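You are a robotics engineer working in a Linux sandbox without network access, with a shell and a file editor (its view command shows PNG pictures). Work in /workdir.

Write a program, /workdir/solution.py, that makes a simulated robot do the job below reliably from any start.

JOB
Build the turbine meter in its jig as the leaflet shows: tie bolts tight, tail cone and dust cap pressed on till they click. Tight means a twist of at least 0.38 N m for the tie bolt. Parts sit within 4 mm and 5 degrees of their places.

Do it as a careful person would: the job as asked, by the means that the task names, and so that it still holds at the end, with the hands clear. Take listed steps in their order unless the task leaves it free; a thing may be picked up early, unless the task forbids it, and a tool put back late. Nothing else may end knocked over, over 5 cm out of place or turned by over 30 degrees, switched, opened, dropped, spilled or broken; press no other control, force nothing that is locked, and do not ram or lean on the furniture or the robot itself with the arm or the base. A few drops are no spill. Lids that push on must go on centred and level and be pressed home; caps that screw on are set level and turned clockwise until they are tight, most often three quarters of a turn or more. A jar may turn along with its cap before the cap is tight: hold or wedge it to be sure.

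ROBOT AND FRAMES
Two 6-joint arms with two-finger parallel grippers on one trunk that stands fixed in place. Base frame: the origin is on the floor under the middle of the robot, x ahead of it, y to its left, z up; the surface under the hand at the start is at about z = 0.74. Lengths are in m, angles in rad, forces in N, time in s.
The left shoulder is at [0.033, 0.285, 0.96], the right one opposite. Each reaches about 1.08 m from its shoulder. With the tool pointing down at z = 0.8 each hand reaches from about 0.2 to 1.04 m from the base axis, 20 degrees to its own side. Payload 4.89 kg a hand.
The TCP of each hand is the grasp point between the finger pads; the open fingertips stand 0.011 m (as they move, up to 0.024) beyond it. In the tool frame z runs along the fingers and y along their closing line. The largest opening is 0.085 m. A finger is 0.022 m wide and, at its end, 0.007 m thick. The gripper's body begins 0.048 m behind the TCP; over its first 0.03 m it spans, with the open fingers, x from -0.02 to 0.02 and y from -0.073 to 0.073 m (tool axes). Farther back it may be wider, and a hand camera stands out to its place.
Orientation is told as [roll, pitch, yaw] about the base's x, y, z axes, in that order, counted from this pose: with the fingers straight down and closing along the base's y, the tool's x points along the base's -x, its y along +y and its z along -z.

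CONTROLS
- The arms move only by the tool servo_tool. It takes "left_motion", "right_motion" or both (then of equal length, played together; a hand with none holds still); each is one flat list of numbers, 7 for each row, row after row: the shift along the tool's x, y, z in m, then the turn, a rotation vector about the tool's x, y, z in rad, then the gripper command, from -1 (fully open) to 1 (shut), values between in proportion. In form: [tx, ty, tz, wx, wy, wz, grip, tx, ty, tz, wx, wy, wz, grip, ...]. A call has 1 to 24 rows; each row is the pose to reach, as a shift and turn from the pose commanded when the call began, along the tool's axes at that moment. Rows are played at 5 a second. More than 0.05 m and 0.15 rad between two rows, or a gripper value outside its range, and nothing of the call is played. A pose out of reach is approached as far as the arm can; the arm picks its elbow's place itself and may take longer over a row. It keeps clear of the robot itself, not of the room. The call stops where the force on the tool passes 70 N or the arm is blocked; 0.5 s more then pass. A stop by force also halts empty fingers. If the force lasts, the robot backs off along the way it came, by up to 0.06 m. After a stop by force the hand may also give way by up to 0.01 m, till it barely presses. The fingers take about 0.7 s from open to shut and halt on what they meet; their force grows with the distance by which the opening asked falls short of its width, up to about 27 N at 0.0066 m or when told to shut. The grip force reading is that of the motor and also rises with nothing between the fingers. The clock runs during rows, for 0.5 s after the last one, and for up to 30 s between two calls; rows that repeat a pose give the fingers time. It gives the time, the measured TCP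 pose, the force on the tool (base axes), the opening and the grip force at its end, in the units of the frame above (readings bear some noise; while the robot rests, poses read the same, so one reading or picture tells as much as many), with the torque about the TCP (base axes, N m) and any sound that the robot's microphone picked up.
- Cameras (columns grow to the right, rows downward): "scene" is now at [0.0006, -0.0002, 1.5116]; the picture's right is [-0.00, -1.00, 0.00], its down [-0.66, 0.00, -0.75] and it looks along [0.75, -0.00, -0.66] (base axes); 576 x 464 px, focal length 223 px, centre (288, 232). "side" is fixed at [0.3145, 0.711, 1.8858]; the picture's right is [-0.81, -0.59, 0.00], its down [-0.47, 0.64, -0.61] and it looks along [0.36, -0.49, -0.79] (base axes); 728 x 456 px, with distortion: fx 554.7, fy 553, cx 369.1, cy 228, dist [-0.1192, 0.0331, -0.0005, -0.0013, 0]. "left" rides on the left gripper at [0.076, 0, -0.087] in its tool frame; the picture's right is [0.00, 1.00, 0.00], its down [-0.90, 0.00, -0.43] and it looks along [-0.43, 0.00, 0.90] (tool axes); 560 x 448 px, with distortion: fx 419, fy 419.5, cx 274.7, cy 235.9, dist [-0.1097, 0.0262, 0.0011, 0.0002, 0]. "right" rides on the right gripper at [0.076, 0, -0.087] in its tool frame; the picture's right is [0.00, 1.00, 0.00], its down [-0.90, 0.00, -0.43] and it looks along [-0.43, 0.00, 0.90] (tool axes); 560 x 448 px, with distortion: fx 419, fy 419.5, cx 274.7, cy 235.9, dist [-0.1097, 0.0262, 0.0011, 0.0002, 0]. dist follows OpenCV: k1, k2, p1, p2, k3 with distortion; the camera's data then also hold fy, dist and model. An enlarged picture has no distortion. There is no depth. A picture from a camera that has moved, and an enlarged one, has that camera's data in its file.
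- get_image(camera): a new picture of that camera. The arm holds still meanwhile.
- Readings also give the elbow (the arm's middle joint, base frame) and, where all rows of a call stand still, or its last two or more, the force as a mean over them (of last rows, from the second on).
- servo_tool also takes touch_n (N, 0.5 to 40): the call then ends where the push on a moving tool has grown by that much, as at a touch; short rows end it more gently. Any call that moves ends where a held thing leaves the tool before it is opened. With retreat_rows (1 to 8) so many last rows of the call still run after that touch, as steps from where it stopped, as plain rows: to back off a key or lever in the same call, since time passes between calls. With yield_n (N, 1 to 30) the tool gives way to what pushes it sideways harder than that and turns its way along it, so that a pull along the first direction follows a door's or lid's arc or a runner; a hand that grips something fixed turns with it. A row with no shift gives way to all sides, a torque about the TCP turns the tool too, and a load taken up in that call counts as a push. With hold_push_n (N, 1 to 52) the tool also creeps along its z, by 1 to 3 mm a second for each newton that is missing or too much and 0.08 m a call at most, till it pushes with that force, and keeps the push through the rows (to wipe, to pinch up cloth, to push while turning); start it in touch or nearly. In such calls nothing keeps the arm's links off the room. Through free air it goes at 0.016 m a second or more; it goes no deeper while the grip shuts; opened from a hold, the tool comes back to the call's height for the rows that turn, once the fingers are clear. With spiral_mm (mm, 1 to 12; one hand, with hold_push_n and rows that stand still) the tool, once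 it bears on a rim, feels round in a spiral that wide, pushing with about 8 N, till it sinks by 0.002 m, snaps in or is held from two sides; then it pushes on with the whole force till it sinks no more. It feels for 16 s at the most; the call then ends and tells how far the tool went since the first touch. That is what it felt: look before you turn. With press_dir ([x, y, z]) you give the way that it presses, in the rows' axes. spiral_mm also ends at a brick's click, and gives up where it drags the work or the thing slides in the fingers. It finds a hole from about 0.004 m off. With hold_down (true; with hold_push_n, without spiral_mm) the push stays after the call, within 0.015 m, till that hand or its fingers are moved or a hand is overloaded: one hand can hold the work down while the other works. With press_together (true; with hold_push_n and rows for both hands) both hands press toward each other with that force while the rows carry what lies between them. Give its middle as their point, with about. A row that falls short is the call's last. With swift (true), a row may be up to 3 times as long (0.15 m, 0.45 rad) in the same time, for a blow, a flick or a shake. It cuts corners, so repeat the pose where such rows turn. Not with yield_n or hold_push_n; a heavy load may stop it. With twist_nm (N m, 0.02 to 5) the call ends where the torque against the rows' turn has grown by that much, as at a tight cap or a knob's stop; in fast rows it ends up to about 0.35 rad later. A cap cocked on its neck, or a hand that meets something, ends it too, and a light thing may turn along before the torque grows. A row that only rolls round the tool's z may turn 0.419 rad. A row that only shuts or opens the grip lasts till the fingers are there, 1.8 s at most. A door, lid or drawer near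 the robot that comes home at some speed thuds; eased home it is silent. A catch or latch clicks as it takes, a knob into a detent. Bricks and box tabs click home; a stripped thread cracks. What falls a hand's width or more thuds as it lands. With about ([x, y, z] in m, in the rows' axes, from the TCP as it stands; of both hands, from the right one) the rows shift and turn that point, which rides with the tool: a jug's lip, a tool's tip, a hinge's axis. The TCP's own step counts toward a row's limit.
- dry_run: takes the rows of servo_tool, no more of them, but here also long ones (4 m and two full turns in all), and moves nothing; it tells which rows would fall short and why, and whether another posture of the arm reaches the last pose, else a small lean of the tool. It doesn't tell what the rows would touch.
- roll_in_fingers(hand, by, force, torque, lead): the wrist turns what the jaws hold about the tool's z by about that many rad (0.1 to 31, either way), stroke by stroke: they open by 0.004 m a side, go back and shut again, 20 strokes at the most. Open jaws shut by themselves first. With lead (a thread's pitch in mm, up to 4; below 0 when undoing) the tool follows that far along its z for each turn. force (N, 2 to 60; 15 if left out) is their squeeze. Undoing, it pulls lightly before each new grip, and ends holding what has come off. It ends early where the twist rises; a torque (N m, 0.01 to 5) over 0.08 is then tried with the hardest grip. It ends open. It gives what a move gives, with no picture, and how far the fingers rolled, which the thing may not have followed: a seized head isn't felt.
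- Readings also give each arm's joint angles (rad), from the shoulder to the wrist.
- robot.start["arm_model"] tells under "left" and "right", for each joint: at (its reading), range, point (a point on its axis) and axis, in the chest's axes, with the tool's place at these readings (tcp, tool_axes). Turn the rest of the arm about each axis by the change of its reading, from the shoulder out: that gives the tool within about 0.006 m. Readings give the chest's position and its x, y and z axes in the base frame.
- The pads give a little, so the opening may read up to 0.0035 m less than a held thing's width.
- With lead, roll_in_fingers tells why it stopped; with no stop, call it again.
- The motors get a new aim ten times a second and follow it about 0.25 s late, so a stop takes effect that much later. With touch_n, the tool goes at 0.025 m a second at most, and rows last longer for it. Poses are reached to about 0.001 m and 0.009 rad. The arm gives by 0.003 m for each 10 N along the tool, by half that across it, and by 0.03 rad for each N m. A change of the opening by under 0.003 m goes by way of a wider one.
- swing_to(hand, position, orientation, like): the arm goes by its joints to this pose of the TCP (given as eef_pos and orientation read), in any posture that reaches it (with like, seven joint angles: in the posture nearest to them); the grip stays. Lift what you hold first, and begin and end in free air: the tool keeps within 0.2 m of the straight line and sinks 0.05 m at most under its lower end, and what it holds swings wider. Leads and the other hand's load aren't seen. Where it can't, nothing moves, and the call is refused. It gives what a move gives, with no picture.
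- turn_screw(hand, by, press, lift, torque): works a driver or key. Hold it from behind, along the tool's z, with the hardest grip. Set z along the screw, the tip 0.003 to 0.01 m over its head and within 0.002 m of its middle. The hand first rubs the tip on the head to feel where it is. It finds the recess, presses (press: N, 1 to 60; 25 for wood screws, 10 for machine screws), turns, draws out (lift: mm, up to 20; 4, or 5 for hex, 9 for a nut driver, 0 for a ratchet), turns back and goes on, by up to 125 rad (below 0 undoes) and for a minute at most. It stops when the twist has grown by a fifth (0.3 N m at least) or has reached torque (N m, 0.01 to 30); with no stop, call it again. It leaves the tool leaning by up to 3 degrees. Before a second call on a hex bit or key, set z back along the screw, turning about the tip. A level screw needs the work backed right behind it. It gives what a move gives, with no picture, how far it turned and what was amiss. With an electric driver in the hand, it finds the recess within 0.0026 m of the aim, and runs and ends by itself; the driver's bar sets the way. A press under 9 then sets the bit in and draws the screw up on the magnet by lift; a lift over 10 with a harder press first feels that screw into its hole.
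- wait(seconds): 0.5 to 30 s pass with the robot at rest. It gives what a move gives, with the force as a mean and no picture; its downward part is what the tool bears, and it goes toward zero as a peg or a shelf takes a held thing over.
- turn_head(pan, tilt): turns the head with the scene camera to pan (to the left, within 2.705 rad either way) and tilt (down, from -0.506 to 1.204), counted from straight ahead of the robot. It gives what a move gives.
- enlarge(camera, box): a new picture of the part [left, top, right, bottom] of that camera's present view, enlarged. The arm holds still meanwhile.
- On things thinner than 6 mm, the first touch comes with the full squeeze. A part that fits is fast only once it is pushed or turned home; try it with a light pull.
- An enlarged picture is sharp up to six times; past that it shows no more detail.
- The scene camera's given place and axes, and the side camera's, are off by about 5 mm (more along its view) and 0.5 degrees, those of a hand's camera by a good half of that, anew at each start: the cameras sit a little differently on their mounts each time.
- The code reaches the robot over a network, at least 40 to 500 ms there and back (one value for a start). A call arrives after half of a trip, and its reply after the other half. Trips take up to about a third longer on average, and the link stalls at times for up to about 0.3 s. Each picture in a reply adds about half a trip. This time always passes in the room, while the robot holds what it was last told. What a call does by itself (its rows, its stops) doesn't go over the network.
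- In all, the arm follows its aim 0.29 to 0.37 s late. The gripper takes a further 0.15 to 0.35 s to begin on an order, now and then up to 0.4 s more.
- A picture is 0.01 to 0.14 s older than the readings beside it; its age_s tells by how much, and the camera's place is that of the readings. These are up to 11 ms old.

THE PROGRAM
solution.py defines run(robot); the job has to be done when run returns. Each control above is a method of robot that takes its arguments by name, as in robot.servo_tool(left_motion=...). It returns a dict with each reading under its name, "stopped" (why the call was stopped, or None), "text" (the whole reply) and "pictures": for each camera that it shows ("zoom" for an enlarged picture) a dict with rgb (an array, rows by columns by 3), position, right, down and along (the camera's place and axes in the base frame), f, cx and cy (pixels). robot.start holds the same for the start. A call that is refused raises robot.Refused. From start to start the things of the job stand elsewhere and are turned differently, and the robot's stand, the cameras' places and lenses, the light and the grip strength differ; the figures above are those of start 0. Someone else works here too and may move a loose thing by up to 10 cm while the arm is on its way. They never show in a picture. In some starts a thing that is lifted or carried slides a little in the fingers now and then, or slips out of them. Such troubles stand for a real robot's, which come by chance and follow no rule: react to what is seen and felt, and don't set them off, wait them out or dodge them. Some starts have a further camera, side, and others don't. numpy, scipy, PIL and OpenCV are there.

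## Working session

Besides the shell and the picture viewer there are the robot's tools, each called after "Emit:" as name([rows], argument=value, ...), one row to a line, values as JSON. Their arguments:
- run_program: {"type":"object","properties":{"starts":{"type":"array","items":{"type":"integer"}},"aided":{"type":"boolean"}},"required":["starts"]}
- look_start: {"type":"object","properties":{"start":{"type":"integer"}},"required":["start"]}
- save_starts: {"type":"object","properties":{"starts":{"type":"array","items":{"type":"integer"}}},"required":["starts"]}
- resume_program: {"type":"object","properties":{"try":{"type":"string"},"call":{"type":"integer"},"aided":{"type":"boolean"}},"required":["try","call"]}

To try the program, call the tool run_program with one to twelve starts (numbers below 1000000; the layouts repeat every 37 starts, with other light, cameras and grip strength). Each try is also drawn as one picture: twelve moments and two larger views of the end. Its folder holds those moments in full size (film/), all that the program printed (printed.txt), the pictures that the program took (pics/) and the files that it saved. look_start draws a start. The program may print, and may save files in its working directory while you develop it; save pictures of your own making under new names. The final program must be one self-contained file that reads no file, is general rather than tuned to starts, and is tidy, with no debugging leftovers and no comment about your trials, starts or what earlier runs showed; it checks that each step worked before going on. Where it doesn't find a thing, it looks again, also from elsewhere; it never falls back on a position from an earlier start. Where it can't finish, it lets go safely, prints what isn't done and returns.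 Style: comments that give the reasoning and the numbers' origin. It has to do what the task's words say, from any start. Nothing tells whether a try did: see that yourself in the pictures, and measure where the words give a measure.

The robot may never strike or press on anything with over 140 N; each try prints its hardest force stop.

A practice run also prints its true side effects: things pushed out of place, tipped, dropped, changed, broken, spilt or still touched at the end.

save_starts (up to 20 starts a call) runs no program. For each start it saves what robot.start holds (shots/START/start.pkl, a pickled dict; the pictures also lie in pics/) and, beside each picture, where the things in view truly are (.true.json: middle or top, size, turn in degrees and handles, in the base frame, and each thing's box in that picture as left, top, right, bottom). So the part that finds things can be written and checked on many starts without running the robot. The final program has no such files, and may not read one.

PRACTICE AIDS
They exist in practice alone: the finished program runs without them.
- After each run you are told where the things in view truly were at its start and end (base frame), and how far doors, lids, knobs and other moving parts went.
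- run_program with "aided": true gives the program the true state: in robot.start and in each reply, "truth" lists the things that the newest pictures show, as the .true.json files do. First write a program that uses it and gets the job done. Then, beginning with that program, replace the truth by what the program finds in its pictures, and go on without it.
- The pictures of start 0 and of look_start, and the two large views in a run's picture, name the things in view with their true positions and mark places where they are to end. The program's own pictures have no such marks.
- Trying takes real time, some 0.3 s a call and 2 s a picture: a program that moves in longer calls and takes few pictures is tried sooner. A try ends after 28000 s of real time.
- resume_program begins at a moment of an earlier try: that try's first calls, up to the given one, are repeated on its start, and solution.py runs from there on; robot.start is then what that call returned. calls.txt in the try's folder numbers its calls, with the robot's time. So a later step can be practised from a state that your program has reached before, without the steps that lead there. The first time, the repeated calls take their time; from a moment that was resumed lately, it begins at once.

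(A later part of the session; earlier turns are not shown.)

```bash
cd /workdir; cat src/a_head.py src/b_shapes.py
```

```text
"""Builds the turbine meter in its jig, in the order of the leaflet.

The head camera finds the board, the hand cameras find the parts on it. Each
part is measured by fitting the edges of its model to an enlarged picture three
times: where it lies, how it sits in the fingers, and where it has come to rest
on the stack. The last fit checks the step and gives the aim of the next one.

Lengths are in m and angles in rad, except in the tables of shapes (mm). A pose
is a 4 x 4 matrix. A part's frame has its origin in the middle of its foot and z
up along its axis.
"""
import collections
import functools
import itertools

import cv2
import numpy as np
from scipy.optimize import least_squares
from scipy.spatial.transform import Rotation

MM = 1e-3
DEG = np.pi / 180
UP = np.array([0.0, 0.0, 1.0])
TOOL_DOWN = np.diag([-1.0, 1.0, -1.0])  # the tool's axes at orientation [0, 0, 0]


class Stuck(Exception):
    """The job can't go on."""


class Trouble(Exception):
    """An attempt did not work; the text says what was seen or felt."""


class Awkward(Trouble):
    """The part is at hand, but can't go to its place as it lies or is held."""


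# --------------------------------------------------------------------------
# Poses
# --------------------------------------------------------------------------

def turn(vector):
    return cv2.Rodrigues(np.asarray(vector, float))[0]


def turn_vector(matrix):
    return Rotation.from_matrix(matrix[:3, :3]).as_rotvec()


def about_z(angle):
    return turn([0, 0, angle])


def pose(place=(0, 0, 0), axes=np.eye(3)):
    out = np.eye(4)
    out[:3, :3], out[:3, 3] = axes, place
    return out


def inverse(frame):
    return pose(-frame[:3, :3].T @ frame[:3, 3], frame[:3, :3].T)


def carry(frame, points):
    """Points given in the frame, in the axes that the frame is given in."""
    return np.asarray(points, float) @ frame[:3, :3].T + frame[:3, 3]


def shifted(frame, shift):
    return pose(frame[:3, 3] + shift, frame[:3, :3])


def spun(frame, angle):
    """The frame, turned about its own z."""
    return frame @ pose(axes=about_z(angle))


def unit(vectors):
    vectors = np.asarray(vectors, float)
    return vectors / (np.linalg.norm(vectors, axis=-1, keepdims=True) + 1e-12)


def swing(start, end):
    """The smallest rotation that takes one direction to another."""
    axis = np.cross(start, end)
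    angle = np.arctan2(np.linalg.norm(axis), np.dot(start, end))
    return turn(angle * unit(axis + [1e-9, 0, 0]))


def angle_between(first, second):
    return np.linalg.norm(turn_vector(inverse(first) @ second))


def lean_of(frame):
    return np.arccos(np.clip(frame[2, 2], -1, 1))


def yaw_of(frame):
    """The turn about the vertical that is left once the lean is taken out."""
    level = swing(frame[:3, 2], UP) @ frame[:3, :3]
    return np.arctan2(level[1, 0], level[0, 0])


def turns(frame, period=None):
    """The poses in which a shape of this period looks the same; a choice of them if it is round."""
    return [spun(frame, angle) for angle in np.arange(0, 2 * np.pi - 0.01, period or 15 * DEG)]


def wrap(angle, period=2 * np.pi):
    return (angle + period / 2) % period - period / 2


def apart(first, second):
    """The level distance between two poses."""
    return np.linalg.norm(first[:2, 3] - second[:2, 3])


def best_of(trials):
    """Of tuples that begin with a merit, the one with the highest."""
    return max(trials, key=lambda trial: trial[0])


# --------------------------------------------------------------------------
# Shapes. All sizes were measured in calibrated pictures from several sides.
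# --------------------------------------------------------------------------

class Piece:
    """A solid of revolution.

    outline: the corners (r, z) of its section, anticlockwise, in mm.
    rings: the circles (r, z) that show as edges in a picture.
    """
    CELL = 0.2  # mm; the grid in which the section is looked up

    def __init__(self, outline, rings, place=(0, 0, 0), axes=np.eye(3), clear=False):
        self.frame = pose(np.array(place) * MM, axes)
        self.clear = clear
        corners = np.array(outline, float)
        self.size = corners.max(0) * MM
        # The section is shrunk by a cell, so that an edge doesn't hide itself.
        cells = np.round(corners / self.CELL).astype(np.int32) + [0, 2]
        section = np.zeros(cells.max(0)[::-1] + 3, np.uint8)
        self.section = cv2.erode(cv2.fillPoly(section, [cells], 1), np.ones((3, 3)))
        self.rings = self.dotted(rings)
        # Any other corner shows only where one of its two faces is turned away.
        faces = unit((np.roll(corners, -1, 0) - corners)[:, ::-1] * [1, -1])
        self.folds = self.dotted([(*corner, *faces[k - 1], *faces[k])
                                  for k, corner in enumerate(outline)
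                                  if corner not in rings and corner[0] > corners[:, 0].min()], 7)
        # Outward faces give the contour: (r, z, the normal's r and z) every 1.5 mm.
        skin = []
        for start, end in zip(corners, np.roll(corners, -1, 0)):
            run = end - start
            count = int(np.linalg.norm(run) / 1.5) if run[1] > 0 else 0
            skin += [(*(start + run * (k + 0.5) / count) * MM, *unit([run[1], -run[0]]))
                     for k in range(count)]
        self.skin = np.array(skin).reshape(-1, 4)
        # The surface as points 3 mm apart, to keep the hands clear of it.
        a, r, z = np.array([(angle, *spot) for start, end in zip(corners, np.roll(corners, -1, 0))
                            for spot in np.linspace(start, end, 1 + int(np.hypot(*end - start) / 3), False)
                            for angle in np.linspace(0, 2 * np.pi, 1 + int(2 * spot[0]), False)]).T
        self.cloud = carry(self.frame, np.c_[r * np.cos(a), r * np.sin(a), z] * MM)

    @staticmethod
    def dotted(circles, columns=3):
        """Rows (angle, r, z, ...) for a point every 2 mm or so round each circle."""
        return np.array([(angle, r * MM, z * MM, *rest) for r, z, *rest in circles
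                         for angle in np.linspace(0, 2 * np.pi, max(36, int(3 * r)), False)]
                        ).reshape(-1, columns)

    def edges(self, eye):
        """Points on the rings and on the contour as seen from eye, and their tangents."""
        eye = carry(inverse(self.frame), eye)
        a, r, z, out, up, next_out, next_up = self.folds.T
        level, rise = eye[0] * np.cos(a) + eye[1] * np.sin(a) - r, eye[2] - z
        folded = (out * level + up * rise) * (next_out * level + next_up * rise) < 0
        a, r, z = np.vstack([self.rings, self.folds[folded, :3]]).T
        points = [np.c_[r * np.cos(a), r * np.sin(a), z]]
        tangents = [np.c_[-np.sin(a), np.cos(a), 0 * a]]
        r, z, out, up = self.skin.T
        # On the contour the normal is square to the line of sight.
        cosine = (r * out - (eye[2] - z) * up) / (out * np.hypot(*eye[:2]) + 1e-9)
        seen = abs(cosine) < 0.97
        r, z, out, up = self.skin[seen].T
        for sign in (-1, 1):
            a = np.arctan2(eye[1], eye[0]) + sign * np.arccos(cosine[seen])
            points.append(np.c_[r * np.cos(a), r * np.sin(a), z])
            tangents.append(np.c_[-up * np.cos(a), -up * np.sin(a), out])
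        return carry(self.frame, np.vstack(points)), np.vstack(tangents) @ self.frame[:3, :3].T

    def holds(self, points):
        local = carry(inverse(self.frame), points) / (self.CELL * MM)
        rows, columns = self.section.shape
        row = np.clip(local[..., 2] + 2.5, 0, rows - 1).astype(int)
        column = np.minimum(np.hypot(local[..., 0], local[..., 1]) + 0.5, columns - 1)
        return self.section[row, column.astype(int)] > 0


class Shape:
    """A round core, and pieces and straight edges (mm) that stand out from it.

    hull: pieces that take up room but have no edges to go by.
    period: the turn after which the shape looks the same; None if it is round.
    blur: how far (mm) its edges may show from where they are modelled.
    """
    # Steps along a line of sight: fine ones over a part's own size, then on past a bolt's height.
    SIGHT = np.cumsum(np.r_[np.linspace(0.7, 3, 36), [5] * 22]) * MM

    def __init__(self, core, extras=(), lines=(), period=None, hull=(), blur=0.25):
        self.core, self.extras, self.period = list(core), list(extras), period
        self.body, self.blur = self.core + list(hull), blur * MM
        self.cloud = np.vstack([piece.cloud for piece in self.body + self.extras])
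        self.radius = max(piece.size[0] for piece in self.body)
        self.height = self.cloud[:, 2].max()
        self.middle = UP * self.height / 2
        self.span = np.hypot(*self.cloud[:, :2].T).max()
        self.extent = np.linalg.norm(self.cloud - self.middle, axis=1).max()
        self.lines = np.array([(start + (end - start) * (k + 0.5) / count, unit(end - start))
                               for start, end in np.reshape(lines, (-1, 2, 3)) * MM
                               for count in [1 + int(np.linalg.norm(end - start) / (2 * MM))]
                               for k in range(count)]).reshape(-1, 2, 3)

    def edges(self, eye, whole=True):
        """The edge points that an eye (in the shape's frame) sees, and their tangents.

        whole: with all that stands out from the core, whose turn must then be known.
        """
        whole = whole or not self.core
        found = [piece.edges(eye) for piece in self.core + self.extras * whole]
        found += [(self.lines[:, 0], self.lines[:, 1])] * whole
        points, tangents = (np.vstack(each) for each in zip(*found))
        seen = ~self.hides(points, eye, whole, steps=36)
        return points[seen], tangents[seen]

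    def hides(self, points, eye, whole=True, steps=None):
        sight = points[:, None] + unit(eye - points)[:, None] * self.SIGHT[:steps, None]
        hidden = np.zeros(len(points), bool)
        for piece in self.body + self.extras * whole:
            if not piece.clear:
                hidden |= piece.holds(sight).any(1)
        return hidden


def tube(inner, outer, low, high):
    return [(inner, low), (outer, low), (outer, high), (inner, high)]


def spigot(z):
    """The chamfered steel collar, 10 mm high, that centres the next part."""
    top = [(19, z + 8.8), (17.8, z + 10), (17, z + 10), (16.3, z + 9.3)]
    return Piece([(16.3, z), (19, z)] + top, top + [(19, z)])


def lugs(thickness, mouth, bore, depth):
    """The three bolt lugs of a flange, and their straight upper edges."""
    pieces, lines = [], []
    for angle in LUG_ANGLES:
        axes = about_z(angle)
        hole = [(mouth, thickness), (bore, thickness - depth)]
        pieces.append(Piece([(bore, 0), (11, 0), (11, thickness)] + hole,
                            [(11, thickness)] + hole, axes @ [BOLT_CIRCLE / MM, 0, 0]))
        # Only the outer half of the rim is an edge.
        around, radius, _ = pieces[-1].rings.T
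        pieces[-1].rings = pieces[-1].rings[(radius < 10 * MM) | (np.cos(around - angle) > 0)]
        lines += [[axes @ (x, y, thickness) for x in (28, 43)] for y in (-11, 11)]
    return dict(extras=pieces, lines=lines, period=2 * np.pi / 3)


def hexagon(corner):
    return np.array([about_z(angle) @ [corner, 0, 0] for angle in np.arange(7) * 60 * DEG])


def bent_hexagon(long, short, bend, corner):
    """The hex key, standing on its long arm, with the short one along x."""
    tilts = np.r_[0, 0, 30, 60, 90, 90] * DEG
    path = np.c_[bend - bend * np.cos(tilts), 0 * tilts, long - bend + bend * np.sin(tilts)]
    path[0, 2], path[-1, 0] = 0, short
    rings = [spot + hexagon(corner) @ turn([0, tilt, 0]).T for spot, tilt in zip(path, tilts)]
    lines = [(a[k], b[k]) for a, b in zip(rings, rings[1:]) for k in range(6)]
    lines += [ring[k:k + 2] for ring in (rings[0], rings[-1]) for k in range(6)]
    rods = [Piece(tube(0, 0.87 * corner, 0, np.linalg.norm(b - a)), [], a, swing(UP, unit(b - a)))
            for a, b in zip(path, path[1:])]
    return Shape([], lines=lines, period=2 * np.pi, hull=rods, blur=0.45)


def hexagon_end(corner, length):
    """The key's tip. Its end face is dotted densely, since that alone fixes it lengthwise."""
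    ring = hexagon(corner)
    dots = np.vstack([np.linspace(a, b, 7, False) for a, b in zip(ring, ring[1:])] + [ring[:1]])
    lines = [(spot, spot + length * UP) for spot in ring[:6]] + list(zip(dots, dots[1:]))
    return Shape([], lines=lines, period=2 * np.pi,
                 hull=[Piece(tube(0, 0.87 * corner, 0, length), [])])


BOLT_CIRCLE = 43 * MM
LUG_ANGLES = np.array([0, 120, -120]) * DEG
ALONG_X = turn([0, np.pi / 2, 0])

BASE = Shape([Piece(tube(16.3, 29, 0, 14), [(29, 14)]), spigot(14)], **lugs(14, 7, 3.9, 3))
GASKET = Shape([Piece(tube(20, 25, 0, 4), [(20, 4), (25, 3.8), (25, 0.3)])])
SPOOL = Shape([Piece(tube(16.3, 25, 0, 29.7), [(25, 29.7), (25, 0)]), spigot(30)])
STRAIGHTENER = Shape([Piece(tube(0, 15.8, 0.6, 29.6),
                            [(15.8, 29.6), (14.4, 30), (8, 30), (7, 30)])])
CARRIER = Shape([Piece(tube(16.3, 25, 0, 13.8), [(25, 13.8), (25, 0)]), spigot(14),
                 Piece([(0, 16), (6, 16), (6, 25.5), (2.5, 25.5), (2.5, 63), (1.5, 64), (0, 64)],
                       [(6, 25.5)])])
BEARING = Shape([Piece([(2.7, 0), (8, 0), (8, 7.7), (3.8, 8), (2.7, 6.9)],
                       [(8, 7.7), (6.6, 8), (4.8, 8), (3.8, 8), (2.7, 6.9), (8, 0)])])
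ROTOR = Shape([Piece([(2.7, 0), (8, 0), (8, 14), (3.8, 14), (2.7, 12.9)],
                     [(8, 14), (3.8, 14), (2.7, 12.9)])],
              hull=[Piece(tube(7, 15, 0.5, 13), [])])  # the blades
CONE = Shape([Piece([(0, 0), (8, 0), (8, 11.5), (6.2, 15), (2, 18), (0, 18)], [(8, 0), (8, 7.5)])])
HOUSING = Shape([Piece(tube(16.3, 29, 0, 9.5), [(29, 9.5), (16.3, 9.5), (25, 9.5)]),
                 Piece(tube(16.3, 25, 9.5, 49.3), [(25, 49.3)], clear=True), spigot(50)])
COLLAR = Shape([Piece(tube(25.6, 29.5, 0, 14), [(29.5, 14), (25.6, 14)])],
               [Piece([(0, 0), (5, 0), (5, 11), (5.9, 11), (5.9, 20), (4.9, 21), (0, 21)], [(5.9, 11)],
                      (29.5, 0, 7), ALONG_X)], period=2 * np.pi)
FLANGE = Shape([Piece(tube(16.3, 29, 0, 12), [(29, 12)]),
                Piece([(16.3, 12), (20, 12), (20, 34.8), (18.8, 36), (16.3, 36)],
                      [(20, 34.8), (18.8, 36), (16.3, 36), (20, 12)])], **lugs(12, 5.2, 4.2, 1))
CAP = Shape([Piece([(20.3, 0), (22.9, 0), (22.9, 13.4), (0, 13.4), (0, 11.4), (20.3, 11.4)],
                   [(22.9, 13.4), (22.9, 0), (20.3, 0)])])
# An M8 thread looks 7.1 to 7.7 mm thick, depending on the angle of view.
BOLT = Shape([Piece([(0, 0), (2.8, 0), (3.75, 1), (3.75, 130), (6.5, 130), (6.5, 137.3),
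                     (5.8, 138), (0, 138)], [(6.5, 130), (6.5, 137.3)])], blur=0.45)
BOLT_HEAD = Shape([Piece([(0, 0), (6.5, 0), (6.5, 7.3), (5.8, 8), (3.8, 8), (0, 6)],
                         [(6.5, 0), (3.8, 8)])])
KEY = bent_hexagon(91, 32.5, 10, 3.4)

# The rods, each with its lower end.
RODS = {BOLT: Shape([Piece([(0, 0), (2.8, 0), (3.75, 1), (3.75, 12), (0, 12)], [(3.4, 0.3)])],
                    blur=0.45),
        KEY: hexagon_end(3.4, 12)}
SNAPS = CONE, CAP
REVERSIBLE = GASKET, STRAIGHTENER, BEARING, ROTOR, COLLAR  # the same either way up

JIG_PINS = Shape([], hull=[Piece(tube(0, 3.2, 0, 12), [], about_z(angle) @ [43, y, 0])
                           for angle in LUG_ANGLES for y in (-14.5, 14.5)])
PEG = Shape([Piece(tube(0, 22, 0, 9), []), Piece(tube(0, 18.5, 9, 15), [(18.5, 15)])])
SLEEVE = Shape([Piece(tube(4.3, 7.9, 0, 55), [(7.9, 55), (4.3, 55)])])
RAIL = Shape([], hull=[Piece(tube(0, 5, 0, 55), [], (-27.5, 0, 5), ALONG_X)])
```

```bash
cd /workdir; cat src/c_vision.py src/d_hand.py
```

```text
# --------------------------------------------------------------------------
# Fitting shapes to pictures
# --------------------------------------------------------------------------

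class View:
    """An undistorted picture with its camera's pose (x right, y down, z ahead)."""
    DIRECTIONS = 12  # edges are sorted by direction in steps of 15 degrees

    def __init__(self, picture, camera=None, tool=None, opening=None):
        self.rgb, self.f = picture["rgb"], picture["f"]
        self.centre = np.array([picture["cx"], picture["cy"]]) - 0.5
        if "dist" in picture:
            lens = np.diag([self.f, picture.get("fy", self.f), 1.0])
            ideal = np.diag([self.f, self.f, 1.0])
            lens[:2, 2] = ideal[:2, 2] = self.centre
            self.rgb = cv2.undistort(self.rgb, lens, np.array(picture["dist"]), None, ideal)
        self.camera = given_camera(picture) if camera is None else camera
        self.tool, self.opening = tool, opening
        self.hands = [] if tool is None else [(tool, finger_boxes(opening))]
        self.image = cv2.GaussianBlur(self.rgb.astype(np.float32), (0, 0), 0.8)
        # A root evens out contrast, so that black parts show their edges too.
        self.image = 16 * np.sqrt(self.image + 4)
        self.size = np.array(self.rgb.shape[1::-1])
        self.screens = []  # things that may hide what is fitted
        self.unexplained = np.ones(self.rgb.shape[:2], np.float32)
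        self._maps = {}

    @property
    def eye(self):
        return self.camera[:3, 3]

    def project(self, points):
        local = (np.asarray(points) - self.eye) @ self.camera[:3, :3]
        return self.f * local[..., :2] / np.maximum(local[..., 2:], 1e-3) + self.centre

    def rays(self, pixels):
        flat = (np.asarray(pixels, float) - self.centre) / self.f
        return np.concatenate([flat, np.ones_like(flat[..., :1])], -1) @ self.camera[:3, :3].T

    def on_plane(self, pixels, point, normal):
        rays = self.rays(pixels)
        return self.eye + rays * ((point - self.eye) @ normal) / (rays @ normal)[..., None]

    def scale(self, point):
        """Pixels to the metre at this point."""
        return self.f / max((point - self.eye) @ self.camera[:3, 2], 0.02)

    def shows(self, points, border=4):
        """Whether points lie in the picture and not behind a hand."""
        pixels = self.project(points)
        inside = ((pixels > border) & (pixels < self.size - 1 - border)).all(-1)
        for tool, boxes in self.hands:
            eye = carry(inverse(tool), self.eye)
            ray = carry(inverse(tool), points) - eye + 1e-9
            for low, high in boxes:
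                enter, leave = (low - 0.5 * MM - eye) / ray, (high + 0.5 * MM - eye) / ray
                first = np.minimum(enter, leave).max(-1)
                inside &= (first > np.maximum(enter, leave).min(-1)) | (first > 1)
        return inside

    def outline(self, shape, frame, whole=True, border=4):
        """The shape's visible edge points: in the room, as pixels, and their normals there."""
        points, tangents = shape.edges(carry(inverse(frame), self.eye), whole)
        points, tangents = carry(frame, points), tangents @ frame[:3, :3].T
        seen = self.shows(points, border)
        for screen in self.screens:
            local = inverse(screen.frame)
            seen &= ~screen.shape.hides(carry(local, points), carry(local, self.eye))
        points, pixels = points[seen], self.project(points[seen])
        along = unit(self.project(points + 0.1 * MM * tangents[seen]) - pixels)
        return points, pixels, along[:, ::-1] * [1, -1]

    def nearest_edges(self, pixels, normals, reach):
        """How far along each normal the likeliest edge lies, and whether there is one."""
        steps = np.arange(-np.ceil(reach) - 1.5, np.ceil(reach) + 1.6, 0.5)
        lines = []
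        for aside in (-1.5, 0, 1.5):
            spots = (pixels + aside * normals[:, ::-1] * [1, -1])[:, None]
            spots = (spots + steps[:, None] * normals[:, None]).astype(np.float32)
            lines.append(cv2.remap(self.image, spots, None, cv2.INTER_LINEAR,
                                   borderMode=cv2.BORDER_REPLICATE))
        mean = sum(lines) / 3
        across = np.linalg.norm(mean[:, 2:] - mean[:, :-2], axis=-1)
        along = np.linalg.norm(lines[2] - lines[0], axis=-1)[:, 2:-2] / 3
        before, here, after, steps = across[:, :-2], across[:, 1:-1], across[:, 2:], steps[2:-2]
        # An edge is a peak above the grain that runs within 25 degrees of the model's.
        peak = (here >= before) & (here > after) & (here > 2) & (along < 0.47 * here)
        merit = peak * np.sqrt(here) * np.exp(-(steps / reach) ** 2 * 1.5)
        best = np.arange(len(pixels)), merit.argmax(1)
        bend = np.minimum(before[best] - 2 * here[best] + after[best], -1e-6)
        offsets = steps[best[1]] + np.clip(0.25 * (before[best] - after[best]) / bend, -0.5, 0.5)
        return offsets, merit[best] > 0

    def tint(self, pixels):
        """The logarithms of red and of blue against green; shade leaves them alone."""
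        colours = np.log(cv2.remap(self.rgb, pixels.astype(np.float32), None, cv2.INTER_LINEAR) + 8.0)
        return colours[..., [0, 2]] - colours[..., [1]]

    def explain(self, cloud):
        """Takes the edges of a known thing out of later searches."""
        pixels = np.round(self.project(cloud[self.shows(cloud)])).astype(int)
        if len(pixels):
            dots = np.ones_like(self.unexplained)
            dots[pixels[:, 1], pixels[:, 0]] = 0
            width = 1 + 2 * int(3 * MM * self.scale(cloud.mean(0)))
            self.unexplained *= cv2.erode(dots, np.ones((width, width)))
            self._maps = {}

    def edge_maps(self, shrink):
        """For each direction, how much each pixel of the shrunk picture is an edge of it."""
        if shrink not in self._maps:
            small, wanted = (cv2.resize(each, None, fx=1 / shrink, fy=1 / shrink,
                                        interpolation=cv2.INTER_AREA)
                             for each in (self.image, self.unexplained))
            dx, dy = (cv2.Sobel(small, -1, *order) / 8 for order in ((1, 0), (0, 1)))
            xx, xy, yy = (dx * dx).sum(-1), (dx * dy).sum(-1), (dy * dy).sum(-1)
            power = xx + yy + 1e-6
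            # Shading makes a broad slope; an edge stands out from the slope round it.
            ridge = np.maximum(np.sqrt(power) - 0.85 * cv2.blur(np.sqrt(power), (5, 5)), 0)
            strength = wanted * ridge ** 2 / (ridge ** 2 + 0.8)
            maps = []
            for angle in np.arange(self.DIRECTIONS) * np.pi / self.DIRECTIONS:
                c, s = np.cos(angle), np.sin(angle)
                share = (c * c * xx + 2 * c * s * xy + s * s * yy) / power
                maps.append(cv2.GaussianBlur((strength * share ** 6).astype(np.float32),
                                             (0, 0), 0.8))
            self._maps[shrink] = maps
        return self._maps[shrink]

    def slide(self, shape, frame, doubt, whole=True, grain=0.6 * MM, normal=UP):
        """Slides the shape by up to doubt in the plane of normal. Gives the best match and pose."""
        middle = carry(frame, shape.middle)
        shrink = max(1, int(round(grain * self.scale(middle))))
        maps = self.edge_maps(shrink)
        # What lies outside the picture counts as not matched, or any scrap would do.
        _, pixels, normals = self.outline(shape, frame, whole, border=-np.inf)
        if len(pixels) < 12:
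            return 0.0, frame
        every = 1 + len(pixels) // 250
        cells = np.round((pixels[::every] + 0.5) / shrink - 0.5).astype(int)
        kinds = np.arctan2(normals[::every, 1], normals[::every, 0]) / np.pi * self.DIRECTIONS
        reach = int(doubt * self.scale(middle) / shrink)
        steps = np.arange(-reach, reach + 1) * shrink
        spots = self.project(middle) + np.stack(np.meshgrid(steps, steps), -1)
        shifts = self.on_plane(spots, middle, normal) - middle
        # A straight edge matches anywhere along itself, so a slight slope favours the middle.
        # It steepens beyond doubt, which a glancing view of the plane soon reaches.
        far = (shifts ** 2).sum(-1) / doubt ** 2
        total = (-len(cells) * (0.01 * far + np.maximum(far - 2, 0))).astype(np.float32)
        for (u, v), kind in zip(cells, np.round(kinds).astype(int) % self.DIRECTIONS):
            left, top = max(u - reach, 0), max(v - reach, 0)
            patch = maps[kind][top:max(v + reach + 1, 0), left:max(u + reach + 1, 0)]
            left, top = left - u + reach, top - v + reach
            total[top:top + patch.shape[0], left:left + patch.shape[1]] += patch
        _, match, _, (column, row) = cv2.minMaxLoc(total)
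        return match / len(cells), shifted(frame, shifts[row, column])


def given_camera(picture):
    axes = np.column_stack([picture[name] for name in ("right", "down", "along")])
    return pose(picture["position"], Rotation.from_matrix(axes).as_matrix())


def edge_equations(view, shape, frame, pivot, reach, whole=True):
    """Linear equations for a shift and a turn about pivot that puts the outline on its edges.

    Gives the rows, their right sides in pixels, and for each outline point whether an
    edge lies within reach of it.
    """
    points, pixels, normals = view.outline(shape, frame, whole)
    if len(points) == 0:
        return np.zeros((0, 6)), np.zeros(0), np.zeros(0, bool)
    near = reach * view.scale(points.mean(0))
    reach = max(near, 1.5)
    offsets, found = view.nearest_edges(pixels, normals, reach)
    depth = (points - view.eye) @ view.camera[:3, 2]
    away = -((pixels - view.centre) * normals).sum(1) / view.f
    pull = np.c_[normals, away] @ view.camera[:3, :3].T * (view.f / depth)[:, None]
    weights = found / np.sqrt(1 + (offsets / (0.3 * reach)) ** 2)
    rows = np.c_[pull, np.cross(points - pivot, pull)] * weights[:, None]
    return rows, offsets * weights, found & (abs(offsets) < max(near, 0.8))


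def nudged(frame, step, pivot):
    """The frame after a shift and a turn about pivot."""
    rotation = turn(step[3:])
    return pose(pivot + step[:3] + rotation @ (frame[:3, 3] - pivot), rotation @ frame[:3, :3])


FREE = (20 * MM, 20 * MM, 20 * MM, 0.5, 0.5, 0.5)
STANDING = (20 * MM, 20 * MM, 0.01 * MM, 1e-4, 1e-4, 0.5)
COARSE_TO_FINE = np.array([1.2, 0.9, 0.7, 0.5, 0.4, 0.3, 0.3, 0.25]) * MM


def refine(views, shape, frame, slack=FREE, axes=np.eye(3), whole=True, reaches=COARSE_TO_FINE):
    """Fits the pose to the edges. Gives the share of the outline that is matched, and the pose.

    slack: how far the pose may be from the first guess, along and about the given axes.
    """
    # Neighbouring edge points err together, so each counts as good to about 2 pixels.
    spring = 2 * np.kron(np.eye(2), axes.T) / np.array(slack)[:, None]
    moved = np.zeros(6)
    for reach in np.maximum(reaches, shape.blur):
        pivot = carry(frame, shape.middle)
        rows, sides, matched = zip(*[edge_equations(view, shape, frame, pivot, reach, whole)
                                     for view in views])
        step = np.linalg.lstsq(np.vstack([*rows, spring]),
                               np.concatenate([*sides, -spring @ moved]), rcond=None)[0]
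        frame, moved = nudged(frame, step, pivot), moved + step
    return min(each.mean() if len(each) >= 20 else 0.0 for each in matched), frame


def evidence(views, shape, frame):
    """How many more points of the outline the pictures bear out than not."""
    matched = [edge_equations(view, shape, frame, frame[:3, 3], 0.5 * MM)[2] for view in views]
    return (2 * np.concatenate(matched) - 1).sum()


def best_yaw(view, shape, frame, span, doubt=1.5 * MM, normal=UP):
    """Turns the shape about its axis, within span, to where its extras match best."""
    return best_of(view.slide(shape, spun(frame, angle), doubt, normal=normal)
                   for angle in np.arange(-span / 2, span / 2 + 1e-6, 3 * DEG))


def sighted(views, shape, frame, doubt, grain):
    """Slides the shape in two views, and puts it where their lines of sight cross."""
    matches, found = zip(*[view.slide(shape, frame, doubt, False, grain, view.camera[:3, 2])
                           for view in views])
    rays = [unit(carry(each, shape.middle) - view.eye) for each, view in zip(found, views)]
    across = [np.eye(3) - np.outer(ray, ray) for ray in rays]
    point = np.linalg.solve(sum(across), sum(each @ view.eye for each, view in zip(across, views)))
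    gap = np.linalg.norm(across[0] @ (point - views[0].eye))
    return np.mean(matches) - gap / 0.03, shifted(frame, point - carry(frame, shape.middle))


def rectify(view, shape, frame, doubt):
    """Shifts the view's camera till it shows the shape at this pose. Says whether it could."""
    axes = view.camera[:3, :3]
    seen = view.slide(shape, frame, doubt, grain=0.3 * MM, normal=axes[:, 2])[1]
    match, seen = refine([view], shape, seen, [doubt] * 2 + [1e-5] * 4, axes)
    note("rectify", "mark", match, axes.T @ (seen - frame)[:3, 3] / MM, view=view, shape=shape, fit=seen)
    if match > 0.3:
        view.camera = shifted(view.camera, (frame - seen)[:3, 3])
    return match > 0.3


def attitudes(shape):
    """Axes that sample the ways in which the shape may lie, 6 mm apart at its core's far ends."""
    step = min(6 * MM / np.hypot(shape.radius, shape.height / 2), 20 * DEG)
    if shape in RODS:
        leans = np.array([70, 80, 90, 100, 110] + [-80, -90, -100] * (shape is KEY)) * DEG
    else:
        leans = np.linspace(0, np.pi, 1 + 2 * round(np.pi / 2 / step))
        leans = leans[leans < (91 if shape in REVERSIBLE else 181) * DEG]
    return [about_z(yaw) @ turn([lean, 0, 0]) for lean in leans
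            for yaw in np.linspace(0, 2 * np.pi, 1 + int(2 * np.pi * abs(np.sin(lean)) / step), False)]


# --------------------------------------------------------------------------
# The arms
# --------------------------------------------------------------------------

OPEN = 85 * MM
# The hand camera as drawn: it looks 25.5 degrees inward from beside the fingers.
CAMERA_MOUNT = pose((0.076, 0, -0.087), turn([0, -25.47 * DEG, 0]) @ about_z(np.pi / 2))


def tip_reach(opening):
    """How far the fingertips stand beyond the TCP: they swing on links of 55 mm."""
    return np.sqrt((55 * MM) ** 2 - (opening / 2 - 6.5 * MM) ** 2) - 30.7 * MM


def finger_boxes(opening):
    """Pad, finger and linkage of either side as boxes (low and high corner) in the tool's frame."""
    boxes = []
    for half_width, inner, outer, back, front in ((11, 0, 7, 38, 0), (7.5, 7, 14, 38, 6),
                                                  (18, 0, 33, 100, 38)):
        for side in (-1, 1):
            corners = np.array([(-half_width, inner, -back), (half_width, outer, -front)]) * MM
            corners = (corners + [0, opening / 2, tip_reach(opening)]) * [1, side, 1]
            boxes.append((corners.min(0), corners.max(0)))
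    return boxes


# Palm, wrist, camera with its bracket, and the box opposite it, as seen by the other hand.
BODY_BOXES = np.array([[(-20, -45, -100), (20, 45, -48)], [(-45, -45, -300), (45, 45, -100)],
                       [(38, -16, -126), (100, 16, -81)], [(-56, -19, -121), (-35, 19, -83)]]) * MM


@functools.cache
def hand_boxes(opening):
    knuckles = 63 * MM + opening / 8  # they span 73 mm a side when open, and hardly fold in
    return np.concatenate([finger_boxes(opening), BODY_BOXES,
                           [[(-14 * MM, -knuckles, -0.1), (14 * MM, knuckles, -0.04)]]])


def clearance(tool, opening, cloud, least=0.012):
    """The least distance between the hand and a cloud of points, if under least."""
    x, y, z = tool[:3, :3].T @ (cloud - tool[:3, 3]).T
    for low, high in hand_boxes(opening):
        near = np.flatnonzero(z < high[2] + least)
        near = near[(y[near] > low[1] - least) & (y[near] < high[1] + least)]
        local = np.c_[x[near], y[near], z[near]]
        gaps = np.maximum(np.maximum(low - local, local - high), 0)
        least = np.sqrt((gaps * gaps).sum(1).min(initial=least ** 2))
    return least


def tool_axes(yaw, pitch=0.0):
    """Fingers down, turned by yaw, then tipped by pitch away from the camera's side."""
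    return about_z(yaw) @ turn([0, -pitch, 0]) @ TOOL_DOWN


class Arm:
    # From robot.start["arm_model"]: upper arm plus forearm, the wrist's offsets to the side
    # and ahead, and from the wrist to the TCP.
    LENGTH, SIDEWAYS, AHEAD, HAND = 0.817, 0.134, 0.100, 0.242
    SPARE = 6 * MM  # keeps the elbow bent by 0.24 rad
    ROLL = 2.8  # the last joint turns 3.05 rad either way
    TILT = 63 * DEG  # any flatter, and the wrist would come down to the bench

    def __init__(self, robot, side):
        self.robot, self.side = robot, side
        self.inward = 1 if side == "right" else -1
        self.shoulder = np.array([0.06, -0.42 * self.inward, 0.96])
        # Parked, the hand is over the gap between the robot and the bench.
        self.park = pose((0.45, -0.40 * self.inward, 1.15), TOOL_DOWN)
        self.mount, self.lens = CAMERA_MOUNT, robot.start["pictures"][side]
        self.reply = robot.start
        self.aim = self.tool  # the pose last commanded, which rows are counted from
        self.asked = OPEN
        self.clicks = 0  # how many the microphone has picked up

    def read(self, name):
        return np.array(self.reply[f"{self.side}_{name}"])

    @property
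    def tool(self):
        axes = Rotation.from_euler("xyz", self.read("orientation")).as_matrix()
        return pose(self.read("eef_pos"), axes @ TOOL_DOWN)

    @property
    def opening(self):
        return float(self.read("grip_width"))

    @property
    def force(self):
        return self.read("wrist_force")

    def holds(self, width):
        """Whether the fingers are shut on something this wide. The pads give by up to 3.5 mm."""
        return self.asked == 0 and -4.5 * MM < self.opening - width < 1.5 * MM

    # ---- reach

    def heading(self, point):
        return np.arctan2(*(point - self.shoulder)[1::-1])

    def posture(self, tool):
        """The reach that is left at this pose, and the last joint's angle."""
        wrist = tool[:3, 3] - self.HAND * tool[:3, 2] - self.shoulder
        distance = np.hypot(*wrist[:2])
        if distance < 0.27:  # the hand would meet its own shoulder
            return -1.0, 0.0
        heading = np.arctan2(wrist[1], wrist[0]) - self.inward * np.arcsin(self.SIDEWAYS / distance)
        across = np.array([-np.sin(heading), np.cos(heading), 0])
        x, y, z = tool[:3, 2]
        ahead = unit([-z * across[1], z * across[0], x * across[1] - y * across[0]])  # z cross across
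        joint = wrist - self.AHEAD * ahead - self.inward * self.SIDEWAYS * across
        roll = np.arctan2(-tool[:3, 1] @ ahead, -tool[:3, 0] @ ahead)
        return min(self.LENGTH - self.SPARE - np.linalg.norm(joint), (distance - 0.27) / 4), roll

    def strain(self, tool, lift):
        """What it costs to work at this pose and to come and go by lift; infinite if out of reach."""
        (spare, roll), (spare_above, _) = self.posture(tool), self.posture(shifted(tool, lift))
        spare = min(spare, spare_above)
        if spare < 0 or abs(roll) > self.ROLL or -tool[2, 2] < np.cos(self.TILT):
            return np.inf
        return (roll / 3) ** 2 + (1 - min(spare / 0.025, 1)) ** 2

    def leaned(self, tool, pivot=None, most=50 * DEG):
        """The pose, with the fingers tipped outward about pivot just as far as reach demands."""
        pivot = tool[:3, 3] if pivot is None else pivot
        axis = about_z(self.heading(pivot)) @ [0, -1, 0]
        for angle in np.arange(0, most, 1 * DEG):
            trial = nudged(tool, np.r_[0, 0, 0, angle * axis], pivot)
            if self.posture(trial)[0] >= 0:
                return trial
        return None

    # ---- moving

    def line(self, start, goal, step, angle):
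        """Poses from start to goal. The wrist turns the way that its range allows."""
        ends = []
        for tool in (start, goal):
            upright = tool[:3, :3] @ TOOL_DOWN
            yaw, middle = yaw_of(upright), self.heading(tool[:3, 3]) + self.posture(tool)[1]
            ends.append(np.r_[tool[:3, 3], turn_vector(swing(UP, upright[:, 2]))[:2],
                              middle + wrap(yaw - middle)])
        change = ends[1] - ends[0]
        count = 1 + int(max(np.linalg.norm(change[:3]) / step, np.linalg.norm(change[3:]) / angle))
        return [pose(x[:3], turn([*x[3:5], 0]) @ tool_axes(x[5]))
                for x in np.linspace(*ends, count + 1)[1:]]

    def play(self, poses, opening=None, **options):
        """Runs through the poses. Gives why the robot stopped, or None."""
        self.asked = self.asked if opening is None else float(np.clip(opening, 0, OPEN))
        for first in range(0, len(poses), 24):
            chunk, rows = poses[first:first + 24], []
            for tool in chunk:
                step = inverse(self.aim) @ tool
                rows += [*step[:3, 3], *turn_vector(step), 1 - 2 * self.asked / OPEN]
            self.take(self.robot.servo_tool(**{self.side + "_motion": [float(x) for x in rows]},
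                                            **options), chunk[-1])
            if self.reply["stopped"]:
                return self.reply["stopped"]
        return None

    def take(self, reply, goal=None):
        """Notes a reply. The robot resets its commanded pose wherever it falls short."""
        self.reply = reply
        self.clicks += any(line.startswith("heard") and ("snap" in line or "click" in line)
                           for line in reply["text"].splitlines())
        miss = np.eye(4) if goal is None else inverse(goal) @ self.tool
        # Play in the joints accounts for up to 3 mm and 0.015 rad.
        arrived = np.linalg.norm(miss[:3, 3]) < 3.5 * MM and np.linalg.norm(turn_vector(miss)) < 0.02
        self.aim = goal if goal is not None and arrived and not reply["stopped"] else self.tool

    def move(self, goal, opening=None, step=0.03, angle=0.12, **options):
        """Goes straight to goal; the repeated row lets the arm come to rest."""
        return self.play(self.line(self.aim, goal, step, angle) + [goal], opening, **options)

    def steer(self, goal, point=(0, 0, 0), **options):
        """Like move, but counted from where this point of the hand truly is.

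        A turn of under 0.008 rad is the wrist's play, and would only swing to the other side.
        """
        true = self.tool
        axes = (self.aim if angle_between(self.aim, true) < 0.008 else true)[:3, :3]
        self.aim = pose(carry(true, point) - axes @ point, axes)
        return self.move(goal, **options)

    def press(self, poses, force, **options):
        """Like play, while the tool presses straight down with this force."""
        down = [float(x) for x in -self.aim[2, :3]]
        return self.play(poses, hold_push_n=force, press_dir=down, **options)

    def grip(self, opening):
        self.play([self.aim], opening)

    def rest(self, seconds=0.5):
        self.take(self.robot.wait(seconds=seconds), self.aim)

    # ---- looking

    def viewing(self, point, axes, distance):
        """The pose with these axes from which the camera looks straight at point."""
        return pose(point - axes @ carry(CAMERA_MOUNT, [0, 0, distance]), axes)

    def look(self, point=None, size=None, box=(0, 0, 560, 448)):
        """An enlarged picture: of box, or of a patch of this size around point."""
        if point is not None:
            lens = self.lens
            local = carry(inverse(self.tool @ self.mount), point)
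            local[2] = max(local[2], 0.05)
            pixel = cv2.projectPoints(local, np.zeros(3), np.zeros(3), np.eye(3),
                                      np.array(lens["dist"], float))[0].ravel()
            whole = np.array(lens["rgb"].shape[1::-1])
            # Six times is the most that adds detail.
            half = whole / 2 * np.clip(size * lens["f"] / local[2] / whole[1], 1 / 6, 1)
            middle = np.clip(pixel * lens["f"] + [lens["cx"], lens["cy"]], half, whole - half)
            box = (*(middle - half), *(middle + half))
        picture = self.robot.enlarge(camera=self.side, box=[float(x) for x in box])
        picture = picture["pictures"]["zoom"]
        # The TCP's reading has the truer place. The picture's own axes are a second
        # reading of the orientation, so the two are averaged.
        tool = self.tool
        second = (given_camera(picture) @ inverse(CAMERA_MOUNT))[:3, :3]
        tool = pose(tool[:3, 3], turn(turn_vector(second @ tool[:3, :3].T) / 2) @ tool[:3, :3])
        return View(picture, tool @ self.mount, tool, self.opening)
```

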